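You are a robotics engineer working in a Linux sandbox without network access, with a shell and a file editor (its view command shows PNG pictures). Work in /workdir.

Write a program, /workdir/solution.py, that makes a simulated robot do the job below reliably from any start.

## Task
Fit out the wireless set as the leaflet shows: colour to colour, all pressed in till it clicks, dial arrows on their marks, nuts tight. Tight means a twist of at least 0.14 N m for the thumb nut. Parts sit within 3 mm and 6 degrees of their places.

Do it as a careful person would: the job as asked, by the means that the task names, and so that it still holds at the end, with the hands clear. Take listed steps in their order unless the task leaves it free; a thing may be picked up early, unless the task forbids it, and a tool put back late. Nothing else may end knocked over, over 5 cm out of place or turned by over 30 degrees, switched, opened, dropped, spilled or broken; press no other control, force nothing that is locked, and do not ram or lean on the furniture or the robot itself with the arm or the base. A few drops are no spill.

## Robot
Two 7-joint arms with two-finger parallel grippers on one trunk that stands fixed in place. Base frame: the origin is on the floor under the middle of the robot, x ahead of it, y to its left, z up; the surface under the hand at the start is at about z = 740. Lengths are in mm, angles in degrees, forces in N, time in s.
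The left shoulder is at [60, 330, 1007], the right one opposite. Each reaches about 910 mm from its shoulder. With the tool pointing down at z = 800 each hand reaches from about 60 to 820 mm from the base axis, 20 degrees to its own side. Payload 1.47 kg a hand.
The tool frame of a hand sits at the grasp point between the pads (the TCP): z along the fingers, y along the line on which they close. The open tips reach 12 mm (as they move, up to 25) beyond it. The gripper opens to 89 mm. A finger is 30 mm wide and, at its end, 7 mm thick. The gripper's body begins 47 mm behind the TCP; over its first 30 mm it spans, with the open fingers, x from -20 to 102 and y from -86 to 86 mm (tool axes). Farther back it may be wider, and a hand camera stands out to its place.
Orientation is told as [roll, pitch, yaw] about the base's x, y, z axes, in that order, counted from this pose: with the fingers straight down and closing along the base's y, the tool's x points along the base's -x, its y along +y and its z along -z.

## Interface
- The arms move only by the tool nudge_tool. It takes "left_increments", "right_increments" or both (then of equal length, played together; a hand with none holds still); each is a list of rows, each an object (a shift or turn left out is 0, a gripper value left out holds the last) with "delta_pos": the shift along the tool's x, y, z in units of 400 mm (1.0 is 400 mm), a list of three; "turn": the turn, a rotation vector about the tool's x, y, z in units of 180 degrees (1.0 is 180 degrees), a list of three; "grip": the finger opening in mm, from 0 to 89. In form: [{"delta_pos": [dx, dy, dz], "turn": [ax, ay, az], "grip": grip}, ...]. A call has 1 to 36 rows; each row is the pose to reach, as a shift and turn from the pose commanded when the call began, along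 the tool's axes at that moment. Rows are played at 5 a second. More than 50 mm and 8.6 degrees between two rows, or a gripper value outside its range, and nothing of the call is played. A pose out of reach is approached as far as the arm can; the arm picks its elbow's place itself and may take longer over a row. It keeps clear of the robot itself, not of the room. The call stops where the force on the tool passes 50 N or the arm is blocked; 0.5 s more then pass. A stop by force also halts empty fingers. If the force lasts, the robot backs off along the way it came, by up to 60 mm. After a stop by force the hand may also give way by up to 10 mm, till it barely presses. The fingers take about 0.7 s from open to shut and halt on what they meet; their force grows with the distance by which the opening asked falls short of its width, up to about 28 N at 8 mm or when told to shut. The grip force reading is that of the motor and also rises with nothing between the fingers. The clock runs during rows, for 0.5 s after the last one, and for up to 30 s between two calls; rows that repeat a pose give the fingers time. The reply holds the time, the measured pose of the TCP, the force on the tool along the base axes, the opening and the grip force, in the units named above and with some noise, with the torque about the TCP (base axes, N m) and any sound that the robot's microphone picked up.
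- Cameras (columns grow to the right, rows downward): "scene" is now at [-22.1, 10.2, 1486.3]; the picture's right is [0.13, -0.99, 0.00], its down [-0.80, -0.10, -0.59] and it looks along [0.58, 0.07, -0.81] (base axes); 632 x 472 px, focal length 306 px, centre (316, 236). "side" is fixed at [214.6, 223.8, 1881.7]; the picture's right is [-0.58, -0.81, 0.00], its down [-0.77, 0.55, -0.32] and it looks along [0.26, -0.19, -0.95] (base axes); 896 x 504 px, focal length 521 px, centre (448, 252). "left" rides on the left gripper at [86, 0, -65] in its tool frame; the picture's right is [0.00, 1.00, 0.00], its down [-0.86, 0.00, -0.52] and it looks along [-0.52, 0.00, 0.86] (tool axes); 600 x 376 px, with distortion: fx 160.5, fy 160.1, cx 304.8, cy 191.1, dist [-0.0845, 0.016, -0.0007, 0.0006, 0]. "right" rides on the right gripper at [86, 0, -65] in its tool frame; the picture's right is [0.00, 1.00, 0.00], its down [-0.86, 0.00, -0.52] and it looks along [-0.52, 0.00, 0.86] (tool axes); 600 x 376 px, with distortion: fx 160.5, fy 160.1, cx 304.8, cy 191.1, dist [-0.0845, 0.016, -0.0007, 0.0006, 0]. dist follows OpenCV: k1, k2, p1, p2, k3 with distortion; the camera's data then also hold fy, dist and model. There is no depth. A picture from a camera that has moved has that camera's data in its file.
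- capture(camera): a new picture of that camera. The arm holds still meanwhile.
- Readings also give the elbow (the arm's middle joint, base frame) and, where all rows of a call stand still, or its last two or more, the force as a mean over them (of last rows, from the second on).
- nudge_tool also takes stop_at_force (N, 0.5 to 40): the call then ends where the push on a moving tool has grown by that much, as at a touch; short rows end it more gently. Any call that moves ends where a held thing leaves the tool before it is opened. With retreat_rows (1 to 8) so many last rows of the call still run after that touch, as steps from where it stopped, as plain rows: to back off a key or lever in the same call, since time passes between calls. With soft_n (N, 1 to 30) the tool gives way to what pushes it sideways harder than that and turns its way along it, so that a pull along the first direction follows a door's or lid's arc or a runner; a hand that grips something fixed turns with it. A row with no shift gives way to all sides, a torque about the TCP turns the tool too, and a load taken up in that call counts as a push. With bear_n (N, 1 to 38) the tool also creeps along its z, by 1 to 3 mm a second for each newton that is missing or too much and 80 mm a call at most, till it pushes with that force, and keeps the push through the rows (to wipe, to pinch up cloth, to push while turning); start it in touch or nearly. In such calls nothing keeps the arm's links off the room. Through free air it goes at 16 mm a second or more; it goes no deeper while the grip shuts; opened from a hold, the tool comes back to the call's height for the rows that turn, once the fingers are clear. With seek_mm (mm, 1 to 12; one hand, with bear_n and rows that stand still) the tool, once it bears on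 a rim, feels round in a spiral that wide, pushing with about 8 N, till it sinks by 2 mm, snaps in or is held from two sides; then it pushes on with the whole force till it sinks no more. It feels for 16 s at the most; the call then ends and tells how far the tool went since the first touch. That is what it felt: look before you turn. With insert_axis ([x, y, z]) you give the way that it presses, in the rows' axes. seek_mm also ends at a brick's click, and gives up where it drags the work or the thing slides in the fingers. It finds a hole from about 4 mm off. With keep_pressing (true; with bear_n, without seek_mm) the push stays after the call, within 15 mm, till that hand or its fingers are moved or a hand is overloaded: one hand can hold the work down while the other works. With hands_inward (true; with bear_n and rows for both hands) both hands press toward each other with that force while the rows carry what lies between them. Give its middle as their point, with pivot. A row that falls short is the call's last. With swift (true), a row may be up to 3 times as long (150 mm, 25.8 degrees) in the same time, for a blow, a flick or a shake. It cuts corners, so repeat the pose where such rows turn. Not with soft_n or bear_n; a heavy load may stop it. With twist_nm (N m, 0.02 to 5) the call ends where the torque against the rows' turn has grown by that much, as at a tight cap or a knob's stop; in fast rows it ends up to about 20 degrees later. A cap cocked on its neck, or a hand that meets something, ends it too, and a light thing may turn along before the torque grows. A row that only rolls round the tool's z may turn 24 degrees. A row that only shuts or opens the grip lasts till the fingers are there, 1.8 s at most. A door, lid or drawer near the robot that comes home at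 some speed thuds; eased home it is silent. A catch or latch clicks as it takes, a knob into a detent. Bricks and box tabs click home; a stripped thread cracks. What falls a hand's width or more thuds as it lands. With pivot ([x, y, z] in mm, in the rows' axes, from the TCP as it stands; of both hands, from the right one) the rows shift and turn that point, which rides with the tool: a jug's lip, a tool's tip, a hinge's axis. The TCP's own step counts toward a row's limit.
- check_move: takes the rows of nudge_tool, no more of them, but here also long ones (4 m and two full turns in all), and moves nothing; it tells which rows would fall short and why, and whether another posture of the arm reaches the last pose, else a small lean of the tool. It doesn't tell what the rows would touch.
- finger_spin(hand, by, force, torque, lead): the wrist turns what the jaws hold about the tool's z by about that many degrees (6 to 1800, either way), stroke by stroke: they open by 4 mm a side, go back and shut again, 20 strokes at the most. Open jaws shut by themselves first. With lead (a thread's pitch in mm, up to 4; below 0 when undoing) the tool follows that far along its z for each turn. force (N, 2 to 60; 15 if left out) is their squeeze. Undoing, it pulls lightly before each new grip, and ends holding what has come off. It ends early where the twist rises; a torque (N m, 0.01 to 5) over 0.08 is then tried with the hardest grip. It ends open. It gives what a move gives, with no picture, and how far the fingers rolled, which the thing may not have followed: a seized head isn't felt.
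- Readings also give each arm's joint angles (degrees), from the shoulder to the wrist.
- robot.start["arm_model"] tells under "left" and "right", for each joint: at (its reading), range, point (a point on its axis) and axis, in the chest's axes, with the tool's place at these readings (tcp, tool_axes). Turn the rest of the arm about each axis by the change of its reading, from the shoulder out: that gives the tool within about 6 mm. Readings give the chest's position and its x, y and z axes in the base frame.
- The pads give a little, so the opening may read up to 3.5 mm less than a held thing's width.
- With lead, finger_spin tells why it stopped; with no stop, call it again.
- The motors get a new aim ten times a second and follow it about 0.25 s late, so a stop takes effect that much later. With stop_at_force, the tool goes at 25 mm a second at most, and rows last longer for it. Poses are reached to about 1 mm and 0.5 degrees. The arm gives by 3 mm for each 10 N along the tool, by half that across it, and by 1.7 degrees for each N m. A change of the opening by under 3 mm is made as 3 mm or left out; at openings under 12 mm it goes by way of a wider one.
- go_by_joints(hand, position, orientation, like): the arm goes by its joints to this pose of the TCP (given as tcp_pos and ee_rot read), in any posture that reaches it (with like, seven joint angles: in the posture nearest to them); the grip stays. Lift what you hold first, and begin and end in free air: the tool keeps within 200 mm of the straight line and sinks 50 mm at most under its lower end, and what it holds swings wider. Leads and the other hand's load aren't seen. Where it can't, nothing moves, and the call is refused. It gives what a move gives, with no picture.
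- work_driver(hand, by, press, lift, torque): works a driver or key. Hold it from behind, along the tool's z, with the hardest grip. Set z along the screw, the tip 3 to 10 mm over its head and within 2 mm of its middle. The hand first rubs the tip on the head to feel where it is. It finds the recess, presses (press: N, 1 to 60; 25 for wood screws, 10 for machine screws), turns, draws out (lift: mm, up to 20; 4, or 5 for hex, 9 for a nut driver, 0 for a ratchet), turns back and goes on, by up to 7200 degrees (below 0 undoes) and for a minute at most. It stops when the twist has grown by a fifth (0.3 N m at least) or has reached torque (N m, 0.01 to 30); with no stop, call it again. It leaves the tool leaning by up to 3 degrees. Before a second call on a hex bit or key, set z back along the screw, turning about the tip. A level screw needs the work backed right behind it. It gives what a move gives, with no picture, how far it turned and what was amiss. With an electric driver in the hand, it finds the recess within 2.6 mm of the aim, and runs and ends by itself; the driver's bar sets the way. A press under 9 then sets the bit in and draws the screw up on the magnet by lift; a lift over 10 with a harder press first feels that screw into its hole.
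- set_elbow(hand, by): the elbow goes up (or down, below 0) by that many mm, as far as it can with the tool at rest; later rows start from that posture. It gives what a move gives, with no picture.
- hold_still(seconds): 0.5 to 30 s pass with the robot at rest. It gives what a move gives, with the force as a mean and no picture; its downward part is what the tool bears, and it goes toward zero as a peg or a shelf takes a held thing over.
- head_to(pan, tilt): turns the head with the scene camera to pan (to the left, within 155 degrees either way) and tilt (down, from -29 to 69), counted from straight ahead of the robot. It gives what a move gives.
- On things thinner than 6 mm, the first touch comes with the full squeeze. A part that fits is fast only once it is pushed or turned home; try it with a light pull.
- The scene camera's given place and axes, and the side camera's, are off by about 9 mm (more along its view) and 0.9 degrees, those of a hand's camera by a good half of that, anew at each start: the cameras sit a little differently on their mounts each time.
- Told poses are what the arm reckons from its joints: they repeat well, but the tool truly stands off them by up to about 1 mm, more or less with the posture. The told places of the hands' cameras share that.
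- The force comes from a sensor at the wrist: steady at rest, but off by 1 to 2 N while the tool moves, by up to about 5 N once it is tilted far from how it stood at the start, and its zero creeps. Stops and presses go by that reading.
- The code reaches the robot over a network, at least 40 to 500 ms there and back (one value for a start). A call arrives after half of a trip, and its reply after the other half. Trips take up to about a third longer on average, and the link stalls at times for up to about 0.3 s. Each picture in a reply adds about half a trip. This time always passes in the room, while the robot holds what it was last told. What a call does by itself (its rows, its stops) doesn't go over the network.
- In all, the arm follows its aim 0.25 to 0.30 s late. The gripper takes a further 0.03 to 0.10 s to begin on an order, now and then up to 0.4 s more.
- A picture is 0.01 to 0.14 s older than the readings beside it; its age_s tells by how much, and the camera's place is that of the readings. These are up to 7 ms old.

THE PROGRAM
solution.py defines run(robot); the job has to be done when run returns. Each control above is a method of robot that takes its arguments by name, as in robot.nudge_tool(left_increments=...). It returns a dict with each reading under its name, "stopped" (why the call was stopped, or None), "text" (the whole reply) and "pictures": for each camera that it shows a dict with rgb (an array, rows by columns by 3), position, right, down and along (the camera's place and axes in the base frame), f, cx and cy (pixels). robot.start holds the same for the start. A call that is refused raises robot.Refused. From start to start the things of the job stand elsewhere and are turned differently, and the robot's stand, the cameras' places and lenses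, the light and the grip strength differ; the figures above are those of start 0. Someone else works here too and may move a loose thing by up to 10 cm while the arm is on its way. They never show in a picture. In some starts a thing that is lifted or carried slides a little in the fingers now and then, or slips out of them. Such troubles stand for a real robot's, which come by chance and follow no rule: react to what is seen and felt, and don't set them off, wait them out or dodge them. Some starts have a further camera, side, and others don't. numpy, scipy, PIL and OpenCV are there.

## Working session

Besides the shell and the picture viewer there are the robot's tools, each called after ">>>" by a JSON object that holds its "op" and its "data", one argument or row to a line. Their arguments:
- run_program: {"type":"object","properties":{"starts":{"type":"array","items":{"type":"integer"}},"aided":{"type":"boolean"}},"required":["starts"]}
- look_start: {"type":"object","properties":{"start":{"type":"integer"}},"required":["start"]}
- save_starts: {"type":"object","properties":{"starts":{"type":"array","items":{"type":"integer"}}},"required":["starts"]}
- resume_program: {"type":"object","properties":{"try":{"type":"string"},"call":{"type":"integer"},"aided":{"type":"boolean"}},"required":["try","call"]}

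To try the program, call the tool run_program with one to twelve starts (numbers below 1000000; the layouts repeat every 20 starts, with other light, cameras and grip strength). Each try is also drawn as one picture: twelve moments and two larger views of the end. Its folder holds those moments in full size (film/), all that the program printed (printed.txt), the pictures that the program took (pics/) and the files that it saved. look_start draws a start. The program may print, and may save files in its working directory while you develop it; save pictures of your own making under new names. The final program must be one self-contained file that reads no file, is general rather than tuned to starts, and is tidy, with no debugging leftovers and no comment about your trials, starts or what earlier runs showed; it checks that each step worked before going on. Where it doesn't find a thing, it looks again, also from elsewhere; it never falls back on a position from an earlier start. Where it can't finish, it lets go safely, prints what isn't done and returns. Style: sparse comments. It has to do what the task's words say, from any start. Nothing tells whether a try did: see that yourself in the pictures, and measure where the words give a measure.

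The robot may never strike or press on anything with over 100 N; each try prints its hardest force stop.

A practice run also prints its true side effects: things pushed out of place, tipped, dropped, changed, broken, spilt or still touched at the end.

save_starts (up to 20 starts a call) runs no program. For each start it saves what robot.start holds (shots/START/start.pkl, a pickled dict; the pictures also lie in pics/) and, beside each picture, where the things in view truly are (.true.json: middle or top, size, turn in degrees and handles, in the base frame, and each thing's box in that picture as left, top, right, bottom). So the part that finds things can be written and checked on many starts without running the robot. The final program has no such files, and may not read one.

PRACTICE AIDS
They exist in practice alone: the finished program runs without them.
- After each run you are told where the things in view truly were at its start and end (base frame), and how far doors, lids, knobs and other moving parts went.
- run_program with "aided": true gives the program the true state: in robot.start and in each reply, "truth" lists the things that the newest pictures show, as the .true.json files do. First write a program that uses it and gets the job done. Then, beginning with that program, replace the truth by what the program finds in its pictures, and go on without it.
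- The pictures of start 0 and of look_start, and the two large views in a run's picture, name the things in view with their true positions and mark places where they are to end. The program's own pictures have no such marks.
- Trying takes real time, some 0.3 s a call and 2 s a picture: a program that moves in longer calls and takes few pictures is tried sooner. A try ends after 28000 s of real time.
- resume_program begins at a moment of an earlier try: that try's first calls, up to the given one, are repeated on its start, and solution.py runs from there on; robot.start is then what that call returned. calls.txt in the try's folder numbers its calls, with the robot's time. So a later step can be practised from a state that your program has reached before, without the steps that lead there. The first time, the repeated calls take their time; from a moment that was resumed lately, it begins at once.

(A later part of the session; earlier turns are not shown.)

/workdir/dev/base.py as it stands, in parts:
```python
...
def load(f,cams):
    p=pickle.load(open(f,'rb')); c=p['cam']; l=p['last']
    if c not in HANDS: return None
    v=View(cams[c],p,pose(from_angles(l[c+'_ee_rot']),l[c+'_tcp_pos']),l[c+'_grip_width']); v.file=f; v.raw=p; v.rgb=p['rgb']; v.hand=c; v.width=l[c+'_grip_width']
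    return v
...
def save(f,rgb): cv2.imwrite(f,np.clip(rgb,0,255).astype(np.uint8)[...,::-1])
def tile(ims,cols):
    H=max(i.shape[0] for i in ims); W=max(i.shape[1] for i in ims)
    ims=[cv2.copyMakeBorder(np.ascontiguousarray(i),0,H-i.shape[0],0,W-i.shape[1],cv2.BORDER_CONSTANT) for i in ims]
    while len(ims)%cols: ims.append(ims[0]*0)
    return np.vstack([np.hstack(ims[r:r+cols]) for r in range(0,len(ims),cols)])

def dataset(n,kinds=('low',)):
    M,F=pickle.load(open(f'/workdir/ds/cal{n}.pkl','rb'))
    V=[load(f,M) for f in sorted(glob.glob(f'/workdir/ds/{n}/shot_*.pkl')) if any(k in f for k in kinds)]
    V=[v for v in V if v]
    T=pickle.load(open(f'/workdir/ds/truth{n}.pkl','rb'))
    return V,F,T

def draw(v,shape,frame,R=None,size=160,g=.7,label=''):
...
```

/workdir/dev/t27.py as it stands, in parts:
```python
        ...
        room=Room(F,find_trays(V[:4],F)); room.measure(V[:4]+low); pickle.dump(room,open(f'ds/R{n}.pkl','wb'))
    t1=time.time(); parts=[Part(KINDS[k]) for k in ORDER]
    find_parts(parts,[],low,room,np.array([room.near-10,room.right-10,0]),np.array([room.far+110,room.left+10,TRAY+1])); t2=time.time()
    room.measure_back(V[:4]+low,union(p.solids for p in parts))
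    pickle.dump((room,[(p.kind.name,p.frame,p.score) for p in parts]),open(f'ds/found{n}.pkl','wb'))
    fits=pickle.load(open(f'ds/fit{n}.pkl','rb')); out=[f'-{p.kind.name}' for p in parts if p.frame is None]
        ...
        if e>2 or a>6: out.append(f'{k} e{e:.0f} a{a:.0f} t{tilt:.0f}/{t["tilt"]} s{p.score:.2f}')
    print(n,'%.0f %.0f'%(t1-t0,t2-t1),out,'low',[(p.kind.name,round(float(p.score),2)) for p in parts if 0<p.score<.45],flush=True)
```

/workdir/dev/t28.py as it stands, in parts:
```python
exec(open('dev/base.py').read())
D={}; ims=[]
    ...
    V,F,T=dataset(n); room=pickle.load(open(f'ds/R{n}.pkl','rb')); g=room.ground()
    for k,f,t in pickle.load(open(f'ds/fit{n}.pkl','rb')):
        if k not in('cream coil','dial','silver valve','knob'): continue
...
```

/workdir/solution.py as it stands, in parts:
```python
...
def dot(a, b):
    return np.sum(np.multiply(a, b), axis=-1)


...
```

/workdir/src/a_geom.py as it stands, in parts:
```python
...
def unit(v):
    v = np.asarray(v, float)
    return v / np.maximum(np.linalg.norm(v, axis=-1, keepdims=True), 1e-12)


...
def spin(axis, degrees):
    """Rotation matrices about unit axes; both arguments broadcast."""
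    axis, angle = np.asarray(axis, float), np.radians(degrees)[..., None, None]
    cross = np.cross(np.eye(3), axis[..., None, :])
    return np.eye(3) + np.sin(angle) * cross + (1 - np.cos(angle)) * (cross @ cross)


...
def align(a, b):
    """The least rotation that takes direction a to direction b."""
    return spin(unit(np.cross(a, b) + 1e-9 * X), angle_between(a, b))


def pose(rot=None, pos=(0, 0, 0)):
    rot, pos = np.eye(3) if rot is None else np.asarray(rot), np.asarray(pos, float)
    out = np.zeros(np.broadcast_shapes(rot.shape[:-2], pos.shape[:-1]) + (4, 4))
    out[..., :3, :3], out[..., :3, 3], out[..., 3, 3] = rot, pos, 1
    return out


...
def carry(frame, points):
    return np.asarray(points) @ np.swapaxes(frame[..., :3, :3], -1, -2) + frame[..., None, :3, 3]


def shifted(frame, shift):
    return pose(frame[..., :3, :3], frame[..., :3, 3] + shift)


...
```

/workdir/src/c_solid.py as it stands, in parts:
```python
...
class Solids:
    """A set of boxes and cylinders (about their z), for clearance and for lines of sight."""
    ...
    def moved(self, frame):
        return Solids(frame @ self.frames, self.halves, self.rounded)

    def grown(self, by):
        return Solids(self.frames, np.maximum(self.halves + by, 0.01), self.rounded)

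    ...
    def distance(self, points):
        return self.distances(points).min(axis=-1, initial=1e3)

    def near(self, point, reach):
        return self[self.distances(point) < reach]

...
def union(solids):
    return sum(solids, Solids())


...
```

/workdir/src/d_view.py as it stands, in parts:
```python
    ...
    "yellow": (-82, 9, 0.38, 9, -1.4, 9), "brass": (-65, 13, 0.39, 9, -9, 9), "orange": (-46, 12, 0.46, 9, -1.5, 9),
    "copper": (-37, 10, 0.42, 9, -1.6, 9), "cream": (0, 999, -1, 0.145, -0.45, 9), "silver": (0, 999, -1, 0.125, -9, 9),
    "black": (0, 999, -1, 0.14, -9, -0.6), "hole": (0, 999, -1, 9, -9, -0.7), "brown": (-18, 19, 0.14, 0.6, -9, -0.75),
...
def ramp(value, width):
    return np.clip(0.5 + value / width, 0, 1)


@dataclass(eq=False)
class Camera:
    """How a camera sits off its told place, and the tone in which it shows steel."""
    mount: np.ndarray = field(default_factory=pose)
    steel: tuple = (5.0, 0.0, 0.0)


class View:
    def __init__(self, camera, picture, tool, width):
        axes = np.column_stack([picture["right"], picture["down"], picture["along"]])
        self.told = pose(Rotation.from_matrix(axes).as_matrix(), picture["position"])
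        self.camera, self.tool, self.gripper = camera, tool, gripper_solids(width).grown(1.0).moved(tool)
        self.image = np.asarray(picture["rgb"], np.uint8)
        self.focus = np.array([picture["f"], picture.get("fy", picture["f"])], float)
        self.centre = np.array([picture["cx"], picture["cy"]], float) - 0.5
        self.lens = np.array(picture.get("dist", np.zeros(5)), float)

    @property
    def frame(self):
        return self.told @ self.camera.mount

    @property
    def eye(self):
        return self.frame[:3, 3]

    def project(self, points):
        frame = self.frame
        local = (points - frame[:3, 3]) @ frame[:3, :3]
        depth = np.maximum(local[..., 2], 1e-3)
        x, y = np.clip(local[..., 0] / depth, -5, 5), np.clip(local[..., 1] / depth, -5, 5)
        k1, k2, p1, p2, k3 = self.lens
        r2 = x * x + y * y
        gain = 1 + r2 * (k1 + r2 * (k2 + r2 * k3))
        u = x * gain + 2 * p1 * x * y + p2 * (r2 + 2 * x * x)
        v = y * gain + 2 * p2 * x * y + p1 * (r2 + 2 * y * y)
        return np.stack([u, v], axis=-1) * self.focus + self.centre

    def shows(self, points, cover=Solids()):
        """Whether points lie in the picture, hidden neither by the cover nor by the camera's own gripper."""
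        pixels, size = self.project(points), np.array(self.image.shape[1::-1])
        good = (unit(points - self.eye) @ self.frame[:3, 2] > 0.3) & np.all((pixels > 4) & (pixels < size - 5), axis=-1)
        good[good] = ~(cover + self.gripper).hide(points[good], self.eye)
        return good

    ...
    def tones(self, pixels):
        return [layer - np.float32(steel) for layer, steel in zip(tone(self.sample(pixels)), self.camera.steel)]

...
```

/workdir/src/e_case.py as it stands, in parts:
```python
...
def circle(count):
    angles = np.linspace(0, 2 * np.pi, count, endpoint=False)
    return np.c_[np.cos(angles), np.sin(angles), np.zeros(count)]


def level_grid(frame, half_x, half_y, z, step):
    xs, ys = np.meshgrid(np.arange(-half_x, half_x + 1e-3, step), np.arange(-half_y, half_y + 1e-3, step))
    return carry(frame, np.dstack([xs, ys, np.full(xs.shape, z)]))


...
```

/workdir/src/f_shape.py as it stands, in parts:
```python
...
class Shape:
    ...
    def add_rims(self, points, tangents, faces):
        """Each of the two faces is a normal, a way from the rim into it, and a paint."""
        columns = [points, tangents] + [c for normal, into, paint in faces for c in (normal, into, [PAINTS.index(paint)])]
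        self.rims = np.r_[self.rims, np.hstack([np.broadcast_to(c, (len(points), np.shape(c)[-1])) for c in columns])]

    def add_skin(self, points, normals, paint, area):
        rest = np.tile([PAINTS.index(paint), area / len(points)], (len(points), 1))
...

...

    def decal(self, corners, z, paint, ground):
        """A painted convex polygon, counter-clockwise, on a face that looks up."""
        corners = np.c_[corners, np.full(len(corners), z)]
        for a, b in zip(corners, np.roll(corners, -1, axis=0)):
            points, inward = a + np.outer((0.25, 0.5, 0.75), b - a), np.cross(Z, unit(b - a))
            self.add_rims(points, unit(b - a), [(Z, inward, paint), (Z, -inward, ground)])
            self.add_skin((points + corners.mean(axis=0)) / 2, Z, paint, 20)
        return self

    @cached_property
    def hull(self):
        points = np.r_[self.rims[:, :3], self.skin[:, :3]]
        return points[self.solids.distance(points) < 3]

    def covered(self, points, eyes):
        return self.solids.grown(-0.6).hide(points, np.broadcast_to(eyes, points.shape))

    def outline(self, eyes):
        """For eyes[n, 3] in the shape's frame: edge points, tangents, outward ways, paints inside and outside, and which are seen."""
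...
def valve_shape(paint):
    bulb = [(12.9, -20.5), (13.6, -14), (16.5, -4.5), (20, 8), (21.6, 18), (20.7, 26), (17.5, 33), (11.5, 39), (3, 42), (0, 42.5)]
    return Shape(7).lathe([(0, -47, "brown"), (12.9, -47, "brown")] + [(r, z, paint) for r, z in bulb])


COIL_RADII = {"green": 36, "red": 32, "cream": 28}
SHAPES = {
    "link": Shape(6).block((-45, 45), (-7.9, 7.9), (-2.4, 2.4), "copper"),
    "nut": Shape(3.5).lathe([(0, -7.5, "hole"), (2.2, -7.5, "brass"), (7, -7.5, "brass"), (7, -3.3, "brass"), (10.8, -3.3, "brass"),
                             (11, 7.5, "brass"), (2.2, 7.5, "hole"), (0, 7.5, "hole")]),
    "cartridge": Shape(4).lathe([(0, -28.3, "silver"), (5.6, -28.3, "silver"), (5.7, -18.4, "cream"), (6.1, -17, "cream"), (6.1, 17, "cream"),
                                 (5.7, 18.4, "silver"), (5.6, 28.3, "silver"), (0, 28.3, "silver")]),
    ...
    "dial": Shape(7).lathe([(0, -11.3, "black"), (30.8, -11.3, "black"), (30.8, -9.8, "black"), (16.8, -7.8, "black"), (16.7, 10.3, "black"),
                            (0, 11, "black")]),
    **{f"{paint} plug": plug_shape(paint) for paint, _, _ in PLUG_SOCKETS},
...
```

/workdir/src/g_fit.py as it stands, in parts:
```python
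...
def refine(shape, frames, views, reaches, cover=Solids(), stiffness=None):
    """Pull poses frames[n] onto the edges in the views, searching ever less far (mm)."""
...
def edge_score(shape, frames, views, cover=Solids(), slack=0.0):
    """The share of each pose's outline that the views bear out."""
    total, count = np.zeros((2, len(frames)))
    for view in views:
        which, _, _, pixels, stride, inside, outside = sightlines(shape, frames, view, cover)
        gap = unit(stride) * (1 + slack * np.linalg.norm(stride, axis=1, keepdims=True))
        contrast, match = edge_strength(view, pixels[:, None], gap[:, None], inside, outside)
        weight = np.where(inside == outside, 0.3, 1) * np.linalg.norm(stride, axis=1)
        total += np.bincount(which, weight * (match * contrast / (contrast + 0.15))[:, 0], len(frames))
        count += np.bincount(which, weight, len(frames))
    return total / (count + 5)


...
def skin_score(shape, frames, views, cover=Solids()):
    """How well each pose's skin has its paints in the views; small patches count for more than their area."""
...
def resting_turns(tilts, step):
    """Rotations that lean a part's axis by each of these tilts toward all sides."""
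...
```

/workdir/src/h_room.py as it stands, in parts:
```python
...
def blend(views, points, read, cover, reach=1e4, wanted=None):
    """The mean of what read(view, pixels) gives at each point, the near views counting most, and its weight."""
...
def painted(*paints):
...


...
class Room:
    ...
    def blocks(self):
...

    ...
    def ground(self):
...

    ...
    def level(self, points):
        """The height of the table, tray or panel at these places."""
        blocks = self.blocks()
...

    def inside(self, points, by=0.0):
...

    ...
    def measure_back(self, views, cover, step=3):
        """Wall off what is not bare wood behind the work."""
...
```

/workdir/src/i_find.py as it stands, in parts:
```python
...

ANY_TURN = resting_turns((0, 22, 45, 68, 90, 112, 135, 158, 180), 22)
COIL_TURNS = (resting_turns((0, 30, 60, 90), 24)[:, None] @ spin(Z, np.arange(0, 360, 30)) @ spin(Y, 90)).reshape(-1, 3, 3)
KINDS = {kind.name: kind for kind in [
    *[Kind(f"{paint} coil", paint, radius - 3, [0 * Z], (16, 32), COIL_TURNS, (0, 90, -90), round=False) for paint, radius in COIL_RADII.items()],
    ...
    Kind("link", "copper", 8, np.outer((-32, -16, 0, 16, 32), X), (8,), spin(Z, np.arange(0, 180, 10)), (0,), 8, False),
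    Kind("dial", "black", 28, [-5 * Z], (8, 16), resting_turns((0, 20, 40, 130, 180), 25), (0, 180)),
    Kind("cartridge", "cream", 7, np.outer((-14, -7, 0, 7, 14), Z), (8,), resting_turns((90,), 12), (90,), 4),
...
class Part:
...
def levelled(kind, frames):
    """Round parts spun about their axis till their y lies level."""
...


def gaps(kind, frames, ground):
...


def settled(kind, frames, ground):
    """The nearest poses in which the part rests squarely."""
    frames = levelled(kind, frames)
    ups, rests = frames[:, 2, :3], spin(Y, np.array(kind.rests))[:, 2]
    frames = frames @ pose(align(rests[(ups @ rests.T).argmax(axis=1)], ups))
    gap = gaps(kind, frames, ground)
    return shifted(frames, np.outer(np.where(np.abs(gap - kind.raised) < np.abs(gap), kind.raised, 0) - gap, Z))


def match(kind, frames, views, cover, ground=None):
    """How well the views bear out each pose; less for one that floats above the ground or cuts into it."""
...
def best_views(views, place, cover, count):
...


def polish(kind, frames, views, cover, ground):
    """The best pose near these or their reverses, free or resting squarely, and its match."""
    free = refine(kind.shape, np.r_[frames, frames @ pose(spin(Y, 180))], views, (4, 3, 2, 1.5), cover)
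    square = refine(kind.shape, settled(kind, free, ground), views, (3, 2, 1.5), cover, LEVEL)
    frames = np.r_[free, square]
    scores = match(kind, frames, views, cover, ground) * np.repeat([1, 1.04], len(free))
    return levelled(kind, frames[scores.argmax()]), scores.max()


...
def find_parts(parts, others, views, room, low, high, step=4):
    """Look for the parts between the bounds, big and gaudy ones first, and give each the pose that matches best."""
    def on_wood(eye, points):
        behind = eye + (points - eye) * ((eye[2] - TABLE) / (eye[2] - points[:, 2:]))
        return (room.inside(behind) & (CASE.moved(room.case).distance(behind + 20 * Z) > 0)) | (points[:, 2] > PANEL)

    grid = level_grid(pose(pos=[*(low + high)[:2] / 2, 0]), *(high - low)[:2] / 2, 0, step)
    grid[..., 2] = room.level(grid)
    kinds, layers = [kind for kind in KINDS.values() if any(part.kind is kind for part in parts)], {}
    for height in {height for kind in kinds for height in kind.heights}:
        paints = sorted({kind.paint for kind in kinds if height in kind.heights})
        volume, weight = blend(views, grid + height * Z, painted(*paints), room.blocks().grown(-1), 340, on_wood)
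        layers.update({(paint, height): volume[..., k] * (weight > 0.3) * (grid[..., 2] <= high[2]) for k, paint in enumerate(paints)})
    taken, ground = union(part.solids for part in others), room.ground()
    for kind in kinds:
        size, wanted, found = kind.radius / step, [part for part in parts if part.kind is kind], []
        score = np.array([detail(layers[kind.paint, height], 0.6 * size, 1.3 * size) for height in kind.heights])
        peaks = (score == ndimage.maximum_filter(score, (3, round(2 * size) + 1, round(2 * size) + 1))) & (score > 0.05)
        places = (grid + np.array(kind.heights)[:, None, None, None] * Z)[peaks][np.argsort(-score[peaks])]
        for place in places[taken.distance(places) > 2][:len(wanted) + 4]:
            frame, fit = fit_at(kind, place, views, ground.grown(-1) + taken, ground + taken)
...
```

View /workdir/v/a.png

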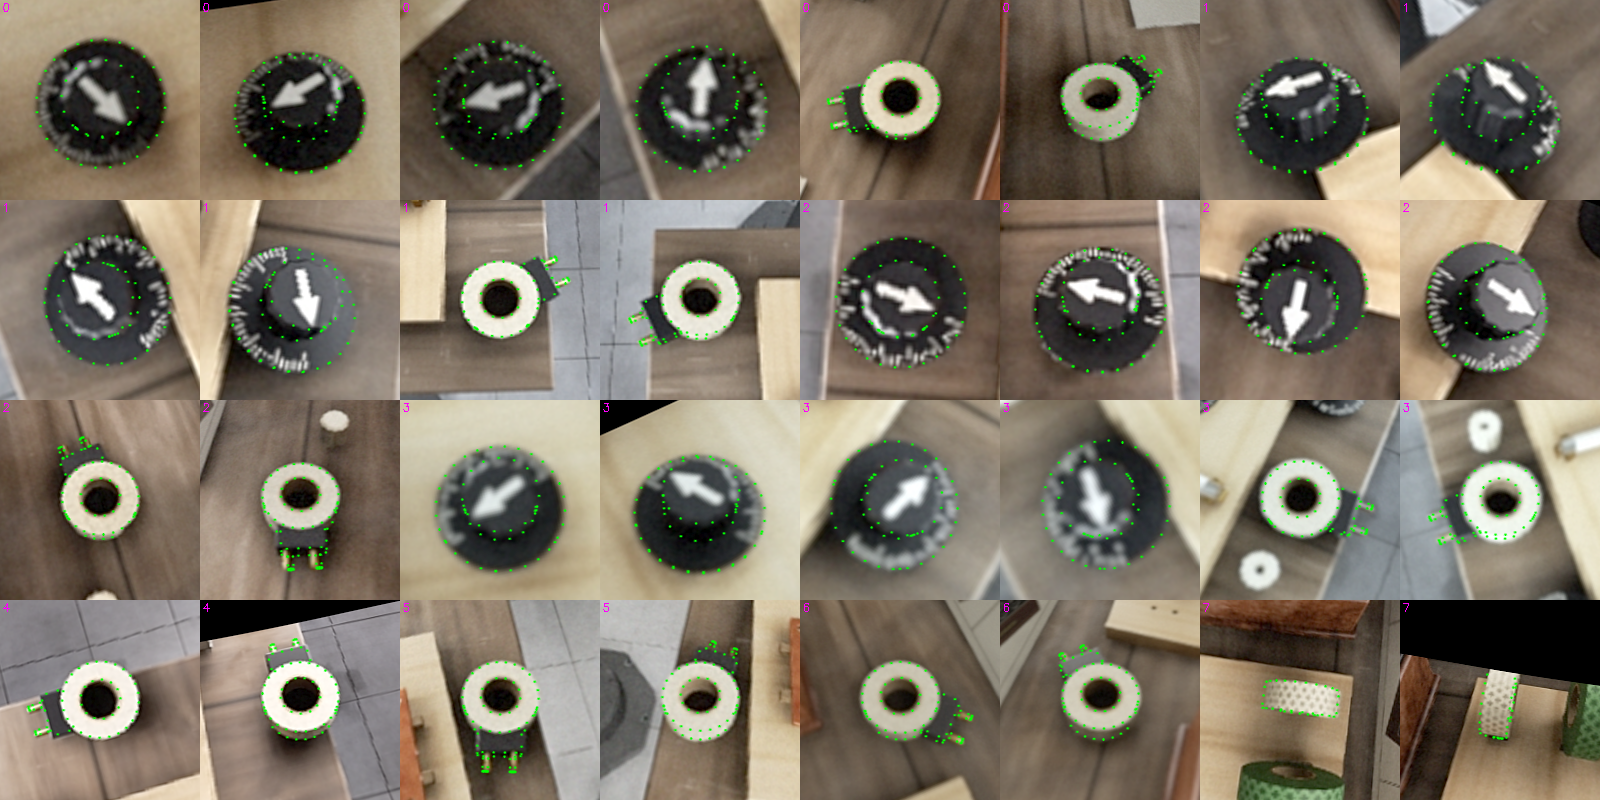

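```bash
cd /workdir && export OMP_NUM_THREADS=1 && python - <<'E'
p='src/f_shape.py'; s=open(p).read()
a=s.index('    def decal('); b=s.index('    @cached_property\n    def hull')
s=s[:a]+'''    def decal(self, corners, spots, z, paint, ground):
        """A painted polygon, counter-clockwise, on a face that looks up; the spots lie well inside it."""
        corners = np.c_[corners, np.full(len(corners), z)]
        self.skin = self.skin[(np.abs(self.skin[:, 2] - z) > 0.6) | (np.abs(self.skin[:, 0]) > 7)]
        self.add_skin(np.c_[spots, np.full(len(spots), z)], Z, paint, 300)
        for a, b in zip(corners, np.roll(corners, -1, axis=0)):
            count, inward = round(np.linalg.norm(b - a) / 2.5), np.cross(Z, unit(b - a))
            self.add_rims(a + np.outer((np.arange(count) + 0.5) / count, b - a), unit(b - a), [(Z, inward, paint), (Z, -inward, ground)])
        return self

'''+s[b:]
s=s.replace('''                            (0, 11, "black")]),''','''                            (0, 11, "black")]).decal([(0, 14), (-5.6, 3), (-2.3, 3), (-2.3, -12), (2.3, -12), (2.3, 3), (5.6, 3)],
                                                     [(0, 9), (-2.2, 5.5), (2.2, 5.5), (0, 0), (0, -5), (0, -9)], 11, "white", "black"),''')
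open(p,'w').write(s)
p='src/g_fit.py'; s=open(p).read()
s=s.replace("np.where(inside == outside, 0.3, 1)","np.where(inside == outside, 0.08, 1)")
open(p,'w').write(s)
p='src/i_find.py'; s=open(p).read()
s=s.replace('''resting_turns((0, 20, 40, 130, 180), 25), (0, 180)),''','''DIAL_TURNS, (0, 180)),''')
s=s.replace('''KINDS = {''','''DIAL_TURNS = np.r_[(resting_turns((0, 22), 25)[:, None] @ spin(Z, np.arange(0, 360, 24))).reshape(-1, 3, 3), resting_turns((70, 130, 180), 30)]
KINDS = {''')
s=s.replace('''    frames = levelled(kind, frames)
    ups, rests = frames[:, 2, :3], spin(Y, np.array(kind.rests))[:, 2]
    frames = frames @ pose(align(rests[(ups @ rests.T).argmax(axis=1)], ups))
''','''    ups = spin(Y, np.array(kind.rests))[:, 2] @ levelled(kind, frames)[:, :3, :3].swapaxes(1, 2)
    frames = pose(align(ups[np.arange(len(ups)), ups[..., 2].argmax(axis=1)], Z) @ frames[:, :3, :3], frames[:, :3, 3])
''')
s=s.replace('''    return levelled(kind, frames[scores.argmax()]), scores.max()
''','''    best = frames[scores.argmax()]
    if kind.name == "knob" and hole_depth(best @ REVERSE, views, cover) > hole_depth(best, views, cover):
        best = best @ REVERSE
    return best, scores.max()
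''')
s=s.replace("frames @ pose(spin(Y, 180))]","frames @ REVERSE]")
s=s.replace("ANY_TURN = ","REVERSE = pose(spin(Y, 180))\nANY_TURN = ")
s=s.replace('''def polish(''','''def hole_depth(frame, views, cover):
    """Above zero if the middle of a knob's underside looks darker than the ring about it, below zero if it looks plain."""
    middles, ring = carry(frame, np.r_[circle(6) * 1.2, [0 * Z]] - 11.3 * Z), carry(frame, circle(12) * 6.5 - 11.3 * Z)
    total = 0.0
    for view in views:
        facing = dot(unit(middles[-1] - view.eye), frame[:3, 2])
        if facing > 0.4 and view.shows(middles - frame[:3, 2], cover).all():
            dark = np.percentile(view.tones(view.project(ring))[0], 30) - view.tones(view.project(middles))[0].min()
            total += np.clip(dark - 0.2, -0.2, 0.4) * (facing * 150 / np.linalg.norm(middles[-1] - view.eye)) ** 2
    return total


def polish(''')
s=s.replace('''(grid[..., 2] <= high[2]) for k''','''likely for k''')
s=s.replace('''    kinds, layers = [''','''    likely = (grid[..., 2] <= high[2]) * np.where(room.back.distance(grid + Z) > 0, 1, 0.3)
    kinds, layers = [''')
open(p,'w').write(s)
p='dev/t27.py'; s=open(p).read()
s=s.replace("    t1=time.time();","    room.measure_back(V[:4]+low,Solids()); t1=time.time();")
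open(p,'w').write(s)
E
cat > all27.sh <<'E'
export OMP_NUM_THREADS=1
(python dev/t27.py 0 1 2 3 4 5 6 7 8 9 > /tmp/a.txt 2>&1 & python dev/t27.py 10 11 12 13 14 15 16 17 18 19 > /tmp/b.txt 2>&1; wait; cat /tmp/a.txt /tmp/b.txt | tr -d "'")
E
sed -i 's/0<p.score<.45/0<p.score<.38/' dev/t27.py; bash all27.sh
```

```text
0 0 14 [knob e2 a12 t168/180 s0.69, dial e2 a7 t3/0 s0.56, blue plug e661 a145 t89/89 s0.31] low [(blue plug, 0.31), (silver valve, 0.36)]
1 0 12 [nut e6 a77 t99/46 s0.44, dial e8 a17 t0/16 s0.45, silver valve e3 a7 t83/83 s0.40] low []
2 0 14 [-cream coil] low [(orange valve, 0.38)]
3 0 14 [-dial, -cream coil, knob e6 a17 t162/180 s0.67, dial e124 a14 t0/16 s0.52] low []
4 0 13 [-cream coil, nut e4 a52 t46/0 s0.55, knob e227 a178 t180/0 s0.68, silver valve e6 a6 t83/83 s0.34] low [(silver valve, 0.34), (orange valve, 0.37)]
5 0 13 [nut e1 a177 t0/180 s0.60] low [(orange valve, 0.32)]
6 0 14 [knob e2 a13 t10/0 s0.76, red coil e1 a26 t27/0 s0.57] low []
7 0 14 [-cream coil, yellow plug e2 a1 t89/89 s0.48] low [(silver valve, 0.36)]
8 0 12 [-cream coil] low []
9 0 14 [nut e1 a177 t0/180 s0.65, cream coil e5 a1 t90/90 s0.62, silver valve e2 a5 t83/83 s0.45] low []
10 0 15 [-cream coil] low []
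11 0 15 [-cream coil, knob e2 a96 t83/90 s0.68] low []
12 0 12 [yellow plug e1 a7 t89/89 s0.77, silver valve e2 a1 t83/83 s0.49] low [(silver valve, 0.35)]
13 0 12 [-cream coil] low []
14 0 14 [-silver valve, nut e1 a84 t46/46 s0.67, cream coil e1 a18 t90/90 s0.52, silver valve e2 a5 t83/83 s0.41] low []
15 0 12 [-cream coil, knob e245 a180 t180/0 s0.68, silver valve e13 a12 t74/83 s0.39] low []
16 0 14 [link e1 a8 t0/0 s0.72, nut e1 a177 t0/180 s0.69, nut e2 a11 t12/0 s0.65, cream coil e642 a10 t11/0 s0.39, silver valve e4 a7 t83/83 s0.43] low [(silver valve, 0.32), (orange valve, 0.36)]
17 0 14 [knob e2 a179 t90/90 s0.69, cream coil e980 a80 t10/90 s0.32, silver valve e72 a9 t83/83 s0.43] low [(cream coil, 0.32), (silver valve, 0.32)]
18 0 13 [-cream coil, nut e1 a175 t0/180 s0.62, dial e185 a5 t0/0 s0.61, silver valve e2 a6 t83/83 s0.50] low [(orange valve, 0.33)]
19 0 13 [-dial, -cream coil, cartridge e195 a90 t90/4 s0.40, dial e131 a19 t0/18 s0.44] low []
```

```bash
cd /workdir && export OMP_NUM_THREADS=1 && cat > dev/t29.py <<'E'
exec(open('dev/base.py').read())
_fit=fit_at; LOGS=[]
def fit_at(kind,place,*a):
    f,s=_fit(kind,place,*a); LOGS.append((place,f,s)); return f,s
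ims=[]
for arg in sys.argv[1:]:
    n,name=arg.split(':'); n=int(n); V,F,T=dataset(n); room,found=pickle.load(open(f'ds/found{n}.pkl','rb')); g=room.ground()
    ks=list(KINDS); others=[Part(KINDS[k],f) for k,f,s in found if ks.index(k)<ks.index(name) and f is not None]
    parts=[Part(KINDS[name]) for k,f,s in found if k==name]; LOGS.clear()
    find_parts(parts,others,V,room,np.array([room.near-10,room.right-10,0]),np.array([room.far+110,room.left+10,TRAY+1]))
    tr=[(f,t) for k,f,t in pickle.load(open(f'ds/fit{n}.pkl','rb')) if k==name]
    print(arg,'true',[t['centre'] for f,t in tr],[(p.astype(int).tolist(),round(float(s),2)) for p,f,s in LOGS])
    for f,s in [(f,-1) for f,t in tr][:2]+[(p.frame,p.score) for p in parts if p.frame is not None]:
        W=best_views(V,f[:3,3],g.grown(-1),6)
        if s<0: s=-match(KINDS[name],f[None],W,g.grown(-1),g)[0]
        ims+=[draw(v,SHAPES[name],f,size=130,label=f'{n} {s:.2f}') for v in W[:1]]
save('v/a.png',tile(ims,12))
E
python dev/t29.py "2:cream coil" "3:cream coil" "7:cream coil" "8:cream coil" "13:cream coil" "3:dial" "18:dial" "19:dial" "4:knob" "15:knob" "19:cartridge" "17:silver valve" "14:silver valve" "15:silver valve" "4:silver valve"
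```

```text
2:cream coil true [[695.0, 162.0, 749.0]] [([602, 640, 772], 0.25), ([630, 536, 788], 0.25), ([502, -203, 772], 0.14), ([714, -23, 756], 0.13), ([674, 72, 756], 0.12)]
3:cream coil true [[577.0, -300.0, 749.0]] [([544, 503, 788], 0.28), ([508, 435, 788], 0.28), ([824, -232, 772], 0.26), ([428, -12, 756], 0.25), ([684, -288, 772], 0.26)]
7:cream coil true [[568.0, -35.0, 784.0]] [([324, 685, 772], 0.24), ([512, 745, 772], 0.27), ([312, 73, 756], 0.11), ([684, 153, 772], 0.22), ([412, -230, 756], 0.23)]
8:cream coil true [[641.0, -225.0, 784.0]] [([448, 428, 788], 0.25), ([520, 500, 772], 0.24), ([372, -139, 756], 0.2), ([468, -347, 772], 0.15), ([652, -439, 756], 0.1)]
13:cream coil true [[707.0, -178.0, 784.0]] [([523, 490, 788], 0.26), ([695, 482, 788], 0.22), ([431, -69, 756], 0.17), ([615, -325, 772], 0.15), ([527, -289, 772], 0.15)]
3:dial true [[626.0, -164.0, 767.0], [681.0, -275.0, 759.0]] [([624, -160, 764], 0.52), ([676, -264, 748], 0.28), ([812, -184, 756], 0.26), ([784, -36, 756], 0.2), ([576, -336, 748], 0.22), ([568, 619, 756], 0.07)]
18:dial true [[544.0, -160.0, 767.0], [575.0, -342.0, 751.0]] [([543, -159, 764], 0.61), ([567, -331, 748], 0.36), ([691, -87, 748], 0.18), ([291, 180, 748], 0.22), ([731, -219, 756], 0.41), ([735, 76, 756], 0.35)]
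19:dial true [[738.0, -349.0, 751.0], [614.0, -310.0, 760.0]] [([609, -303, 748], 0.29), ([737, -343, 748], 0.44), ([581, 356, 756], 0.07), ([833, -283, 756], 0.23), ([805, 48, 756], 0.15), ([837, -243, 748], 0.21)]
4:knob true [[457.0, -51.0, 751.0], [675.0, -120.0, 767.0]] [([456, -53, 756], 0.68), ([660, -361, 756], 0.41), ([688, -341, 756], 0.4), ([704, -361, 756], 0.41), ([836, 666, 756], 0.0), ([752, 622, 756], 0.3)]
15:knob true [[691.0, -75.0, 767.0], [546.0, -272.0, 751.0]] [([520, -310, 756], 0.36), ([564, -310, 756], 0.43), ([548, -270, 756], 0.68), ([824, 717, 756], 0.0), ([620, -314, 756], 0.26), ([692, -310, 756], 0.31)]
19:cartridge true [[528.0, -244.0, 766.0]] [([769, -91, 748], 0.32), ([481, 72, 748], 0.27), ([721, -371, 748], 0.39), ([621, -79, 748], 0.4), ([529, -255, 764], 0.53)]
17:silver valve true [[691.0, 594.0, 759.0]] [([626, 550, 772], 0.43), ([862, 10, 772], 0.34), ([714, -405, 772], 0.21), ([842, -385, 804], 0.24), ([470, -37, 772], 0.24), ([642, -377, 772], 0.28)]
14:silver valve true [[496.0, 508.0, 775.0]] [([494, 489, 788], 0.41), ([646, 557, 820], 0.24), ([454, 1, 772], 0.22), ([818, -274, 804], 0.21), ([494, -286, 772], 0.15), ([634, -86, 788], 0.24)]
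15:silver valve true [[713.0, 658.0, 759.0]] [([548, 573, 788], 0.45), ([700, 677, 772], 0.39), ([668, -290, 772], 0.27), ([408, 77, 772], 0.25), ([808, 105, 772], 0.37), ([544, -278, 772], 0.25)]
4:silver valve true [[656.0, 606.0, 759.0]] [([608, 458, 788], 0.5), ([636, 598, 772], 0.34), ([568, -117, 788], 0.24), ([704, -357, 772], 0.31), ([456, -49, 772], 0.14), ([588, -245, 788], 0.22)]
```

View /workdir/v/a.png

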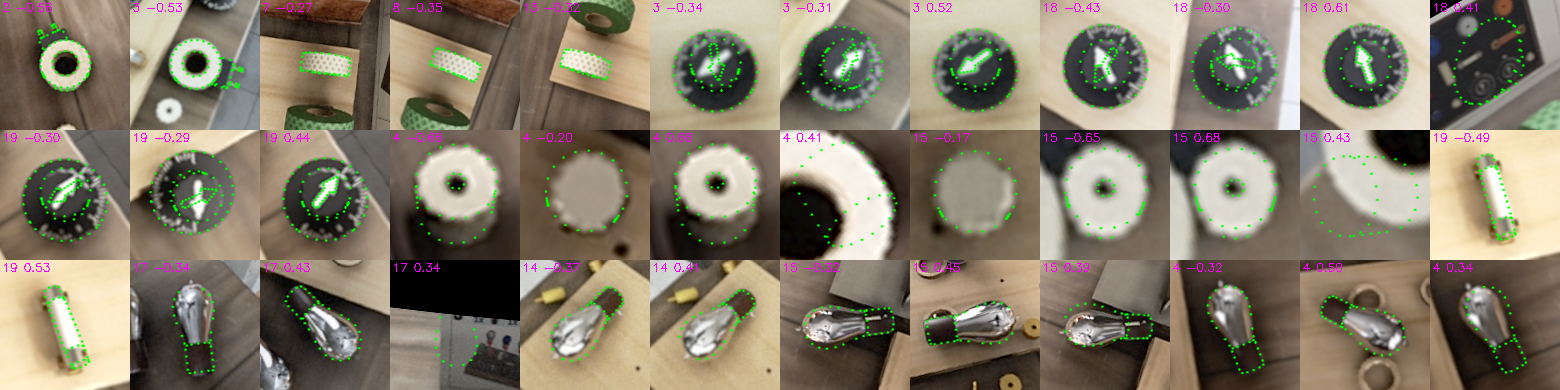

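```bash
cd /workdir && export OMP_NUM_THREADS=1 && python - <<'E'
p='src/i_find.py'; s=open(p).read()
a=s.index('@dataclass(eq=False)\nclass Kind'); b=s.index('@dataclass(eq=False)\nclass Part')
s=s[:a]+'''@dataclass(eq=False)
class Patch:
    """How a part shows from above: a spot or ring of one paint, its heights, its places on the part, and the part's likely turns."""
    paint: str
    radius: float
    heights: tuple
    anchors: list
    turns: np.ndarray
    hole: float = 0.0


@dataclass(eq=False)
class Kind:
    """A kind of part: its patches, the tilts at which it rests, a match that leaves no doubt, and how high a holder may carry it."""
    name: str
    patches: list
    rests: tuple
    sure: float
    raised: float = 0.0
    round: bool = True

    @property
    def shape(self):
        return SHAPES[self.name]


def spun(turns, step):
    return (turns[:, None] @ spin(Z, np.arange(0, 360, step))).reshape(-1, 3, 3)


def coil_patches(paint, radius):
    return [Patch(paint, radius, (16, 32), [0 * Z], spun(resting_turns((0, 25, 55), 24), 30) @ spin(Y, 90), 14),
            Patch(paint, 15, (56,), [(radius - 8) * Z], spin(Z, np.arange(0, 180, 12)))]


REVERSE = pose(spin(Y, 180))
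ANY_TURN = resting_turns((0, 22, 45, 68, 90, 112, 135, 158, 180), 22)
DIAL_TURNS = np.r_[spun(resting_turns((0, 22), 25), 24), resting_turns((70, 130, 180), 30)]
KINDS = {kind.name: kind for kind in [
    *[Kind(f"{paint} coil", coil_patches(paint, radius), (0, 90, -90), 0.45, round=False) for paint, radius in COIL_RADII.items()],
    *[Kind(f"{paint} valve", [Patch(paint, 19, (32, 56), np.outer((4, 18), Z), ANY_TURN)], (0, 82.5), 0.42) for paint in ("blue", "orange", "silver")],
    Kind("link", [Patch("copper", 8, (8,), np.outer((-32, -16, 0, 16, 32), X), spin(Z, np.arange(0, 180, 10)))], (0,), 0.55, 8, False),
    Kind("dial", [Patch("silver", 31, (8, 16), [-4 * Z], DIAL_TURNS)], (0, 180), 0.45),
    *[Kind(f"{paint} plug", [Patch(paint, 8, (8,), np.outer((0, 5, 10), Z), ANY_TURN)], (89, 180), 0.55) for paint, _, _ in PLUG_SOCKETS],
    Kind("nut", [Patch("brass", 10, (8,), [3 * Z], resting_turns((0, 45, 90, 135, 180), 45))], (0, 46, 90, 180), 0.55),
    Kind("knob", [Patch("cream", 12, (16,), [0 * Z], resting_turns((0, 45, 90, 135, 180), 30))], (0, 90, 180), 0.58),
    Kind("cartridge", [Patch("cream", 7, (8,), np.outer((-14, -7, 0, 7, 14), Z), resting_turns((90,), 12))], (90,), 0.5, 4)]}


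'''+s[b:]
a=s.index('def fit_at(')
s=s[:a]+'''def fit_at(kind, patch, place, views, cover, ground):
    """The best pose of a kind of part whose patch is near this place, and its match."""
    cover, ground = cover.near(place, 130), ground.near(place, 80)
    views = best_views(views, place, cover, 6)
    if len(views) < 2:
        return pose(pos=place), 0.0
    frames = np.concatenate([pose(patch.turns, place - patch.turns @ anchor) for anchor in patch.anchors])
    frames = shifted(frames, np.outer(np.clip(-gaps(kind, frames, ground), -10, 10), Z))
    rough = skin_score(kind.shape, frames, views[:3], cover) + edge_score(kind.shape, frames, views[:3], cover, slack=2.5)
    rough /= 1 + (np.minimum(gaps(kind, frames, ground), 0) / 12) ** 2
    frames = refine(kind.shape, frames[np.argsort(-rough)[:12]], views, (patch.radius / 4 + 4, 5, 4), cover)
    return polish(kind, frames[np.argsort(-match(kind, frames, views, cover, ground))[:3]], views, cover, ground)


def stands_out(layer, patch, step):
    """How much more of the paint lies within the patch's outline than about it and in its hole."""
    size = round(1.5 * patch.radius / step) + 1
    radii = np.hypot(*np.mgrid[-size:size + 1, -size:size + 1]) * step
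    inner = ramp(patch.radius - radii, step) * ramp(radii - patch.hole, step) if patch.hole else ramp(patch.radius - radii, step)
    outer = ramp(radii - patch.radius - step, step) * (radii <= size * step) + 4 * (radii < patch.hole - step)
    return cv2.filter2D(layer, -1, inner / inner.sum() - outer / outer.sum())


def leads(kinds, views, room, low, high, step=4):
    """For each kind, the patches that stand out between the bounds, with their places, best first."""
    def on_wood(eye, points):
        behind = eye + (points - eye) * ((eye[2] - TABLE) / (eye[2] - points[:, 2:]))
        return (room.inside(behind) & (CASE.moved(room.case).distance(behind + 20 * Z) > 0)) | (points[:, 2] > PANEL)

    grid = level_grid(pose(pos=[*(low + high)[:2] / 2, 0]), *(high - low)[:2] / 2, 0, step)
    grid[..., 2] = room.level(grid)
    likely = (grid[..., 2] <= high[2]) * np.where(room.back.distance(grid + Z) > 0, 1, 0.3)
    wanted, layers = {(height, patch.paint) for kind in kinds for patch in kind.patches for height in patch.heights}, {}
    for height, group in itertools.groupby(sorted(wanted), key=lambda item: item[0]):
        paints = [paint for _, paint in group]
        volume, weight = blend(views, grid + height * Z, painted(*paints), room.blocks().grown(-1), 340, on_wood)
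        layers.update({(paint, height): volume[..., k] * (weight > 0.3) for k, paint in enumerate(paints)})
    found = {kind: [] for kind in kinds}
    for kind in kinds:
        for patch in kind.patches:
            score = np.array([stands_out(layers[patch.paint, height], patch, step) * likely for height in patch.heights])
            span = round(2 * patch.radius / step) + 1
            peaks = (score == ndimage.maximum_filter(score, (3, span, span))) & (score > 0.1)
            places = (grid + np.array(patch.heights)[:, None, None, None] * Z)[peaks]
            found[kind] += [(value, patch, place) for value, place in zip(score[peaks], places)]
    return {kind: [item[1:] for item in sorted(items, key=lambda item: -item[0])] for kind, items in found.items()}


def find_parts(parts, others, views, room, low, high):
    """Give each of the parts the pose between the bounds that matches best: the sure ones first, then the doubtful."""
    kinds, missing = [kind for kind in KINDS.values() if any(part.kind is kind for part in parts)], list(parts)
    waiting, fits = leads(kinds, views, room, low, high), []
    taken, ground = union(part.solids for part in others), room.ground()

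    def accept(kind, frame, score):
        nonlocal taken
        part = next((part for part in missing if part.kind is kind), None)
        if part and gaps(kind, frame, taken) > -4 and taken.distance(frame[:3, 3]) > 0:
            part.frame, part.score = frame, score
            taken += part.solids
            missing.remove(part)

    for tries in (2, 3, 5):
        for kind in kinds:
            for _ in range(tries):
                waiting[kind] = [(patch, place) for patch, place in waiting[kind] if taken.distance(place) > 2]
                if waiting[kind] and any(part.kind is kind for part in missing):
                    frame, score = fit_at(kind, *waiting[kind].pop(0), views, ground.grown(-1) + taken, ground + taken)
                    fits.append((kind, frame, score * (1 if room.back.distance(frame[:3, 3]) > 0 else 0.8)))
                    if fits[-1][2] > kind.sure:
                        accept(*fits.pop())
    for kind, frame, score in sorted(fits, key=lambda fit: -fit[2] / fit[0].sure):
        if score > 0.65 * kind.sure:
            accept(kind, frame, score)


'''
open(p,'w').write(s)
p='src/d_view.py'; s=open(p).read()
s=s.replace('"cream": (0, 999, -1, 0.145, -0.45, 9)','"cream": (0, 999, -1, 0.15, -0.7, 9)')
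open(p,'w').write(s)
p='src/f_shape.py'; s=open(p).read()
s=s.replace("(3, 42), (0, 42.5)]","(2, 42.3), (1.3, 46), (0, 46.3)]")
open(p,'w').write(s)
E
sed -i 's/0<p.score<.38/0<p.score<p.kind.sure*.9/' dev/t27.py; sed -i 's/def fit_at(kind,place,\*a)/def fit_at(kind,patch,place,*a)/; s/_fit(kind,place,\*a)/_fit(kind,patch,place,*a)/' dev/t29.py; bash all27.sh
```

```text
0 0 9 [-blue plug, knob e2 a5 t176/180 s0.66, dial e2 a7 t3/0 s0.56] low [(silver valve, 0.35), (orange valve, 0.37)]
1 0 8 [nut e3 a160 t134/46 s0.44] low [(nut, 0.44)]
2 0 7 [cartridge e488 a1 t90/4 s0.56, green coil e2 a1 t0/0 s0.46, blue valve e2 a2 t73/72 s0.60] low []
3 0 11 [knob e6 a28 t151/180 s0.64, green coil e3 a0 t0/0 s0.43, cream coil e3 a174 t90/90 s0.56] low []
4 0 10 [knob e227 a178 t180/0 s0.68, silver valve e5 a5 t83/83 s0.36] low [(knob, 0.42), (silver valve, 0.36)]
5 0 8 [green coil e8 a49 t49/0 s0.31, silver valve e3 a6 t83/83 s0.48] low [(green coil, 0.31), (orange valve, 0.34)]
6 0 9 [knob e4 a23 t21/0 s0.71] low [(orange valve, 0.37)]
7 0 11 [cream coil e686 a22 t24/0 s0.42, silver valve e5 a8 t108/102 s0.34] low [(yellow plug, 0.49), (green coil, 0.4), (silver valve, 0.37), (blue valve, 0.33), (silver valve, 0.34)]
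8 0 6 [silver valve e4 a2 t82/83 s0.43] low []
9 0 7 [nut e1 a177 t0/180 s0.65] low []
10 0 8 [] low []
11 0 9 [knob e2 a96 t84/90 s0.70, dial e2 a3 t1/0 s0.55] low [(orange valve, 0.37)]
12 0 9 [yellow plug e1 a7 t89/89 s0.77, silver valve e2 a1 t83/83 s0.51] low [(silver valve, 0.36)]
13 0 7 [] low []
14 0 10 [-silver valve, nut e1 a84 t46/46 s0.67] low [(knob, 0.49)]
15 0 10 [-knob, knob e245 a180 t180/0 s0.66, silver valve e3 a3 t88/83 s0.39] low [(orange valve, 0.3)]
16 0 10 [link e1 a8 t0/0 s0.72, nut e1 a177 t0/180 s0.69, nut e2 a11 t12/0 s0.65, silver valve e3 a5 t83/83 s0.46] low [(blue valve, 0.31), (silver valve, 0.31)]
17 0 11 [green coil e3 a2 t0/0 s0.43] low [(knob, 0.51), (orange valve, 0.35)]
18 0 8 [nut e1 a175 t0/180 s0.62, silver valve e2 a6 t83/83 s0.50] low []
19 0 11 [-cream coil, cartridge e2 a5 t93/4 s0.54] low [(dial, 0.3), (yellow plug, 0.49)]
```

```bash
cd /workdir && export OMP_NUM_THREADS=1 && cat > dev/t30.py <<'E'
exec(open('dev/base.py').read())
ims=[]
for n in range(20):
    V,F,T=dataset(n); room,found=pickle.load(open(f'ds/found{n}.pkl','rb')); g=room.ground()
    for k,f,s in found:
        if f is None or not eval(sys.argv[1]): continue
        W=best_views(V,f[:3,3],g.grown(-1),6); e=edge_score(SHAPES[k],f[None],W,g.grown(-1))[0]
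        ims+=[draw(v,SHAPES[k],f,size=140,label=f'{n} {k[:3]} {s:.2f} e{e:.2f}') for v in W[:int(sys.argv[2])]]
save('v/a.png',tile(ims,12))
E
python dev/t30.py "s<KINDS[k].sure" 1
```

```text
(no output)
```

View /workdir/v/a.png

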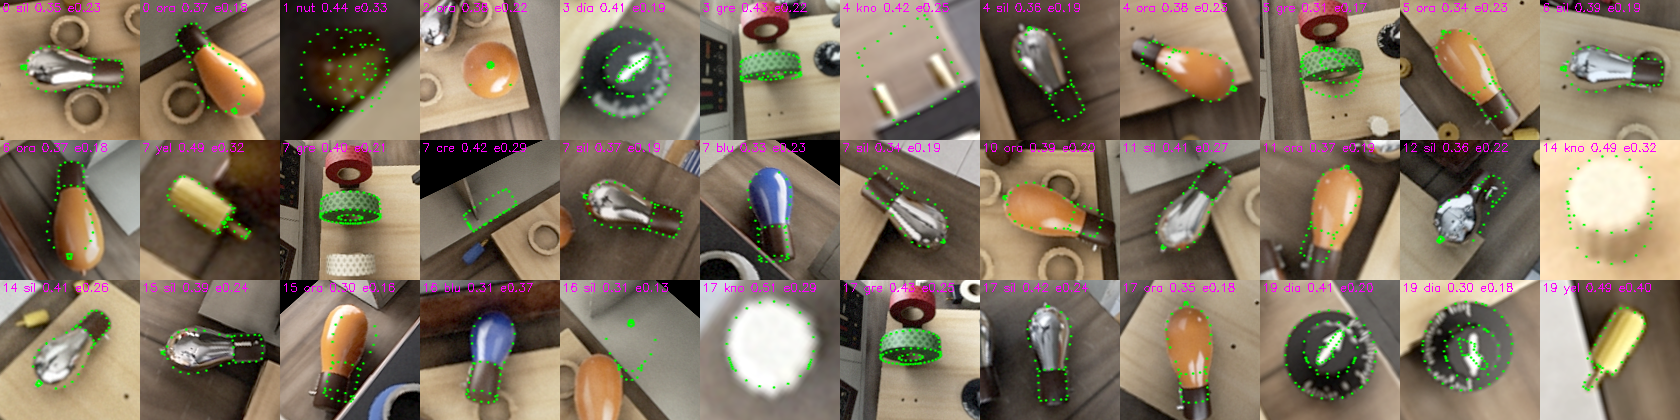

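```bash
cd /workdir && export OMP_NUM_THREADS=1 && python - <<'E'
import glob,json,collections,pickle
S=collections.Counter()
for f in glob.glob('shots/*/pics/*.true.json')+glob.glob('shots/*/*.true.json'):
    d=json.load(open(f)); d=d if isinstance(d,list) else d.get('things',[])
    for t in d:
        if 'valve' in t['name']: S[t['name'],tuple(t['size'])]+=1
for f in glob.glob('ds/*/shot_*.pkl')[::3]:
    for t in pickle.load(open(f,'rb')).get('truth') or []:
        if 'valve' in t['name']: S[t['name'],tuple(t['size'])]+=1
print(S)
E
cat > dev/t31.py <<'E'
exec(open('dev/base.py').read())
ims=[]
for n,name in [(4,'orange'),(5,'orange'),(10,'orange'),(15,'orange'),(17,'orange'),(2,'blue'),(2,'silver'),(15,'silver')]:
    V,F,T=dataset(n); room,found=pickle.load(open(f'ds/found{n}.pkl','rb')); g=room.ground()
    f=levelled(KINDS['nut'],[f for k,f,s in found if k.startswith(name+' v')][0]); v=best_views(V,f[:3,3],g.grown(-1),1)[0]
    d=unit(v.eye-f[:3,3]); a=f[:3,2]; b=unit(np.cross(d,a)); s=3.5
    xs,ys=np.meshgrid(np.arange(-80,70,1/s),np.arange(-32,32,1/s))
    im=cv2.remap(v.rgb,v.project(f[:3,3]+xs[...,None]*a+ys[...,None]*b).astype(np.float32),None,cv2.INTER_CUBIC); im=(255*(im/255.)**.7).astype(np.uint8)
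    for x in range(-80,70,10):
        for y in range(-30,31,10): cv2.circle(im,(int((x+80)*s),int((y+32)*s)),1,(0,255,0) if x else (255,0,0),-1)
    ims.append(im)
save('v/a.png',tile(ims,3))
E
python dev/t31.py
```

```text
Counter({('silver valve', (44.0, 44.0, 93.0)): 340, ('blue valve', (44.0, 44.0, 93.0)): 14})
```

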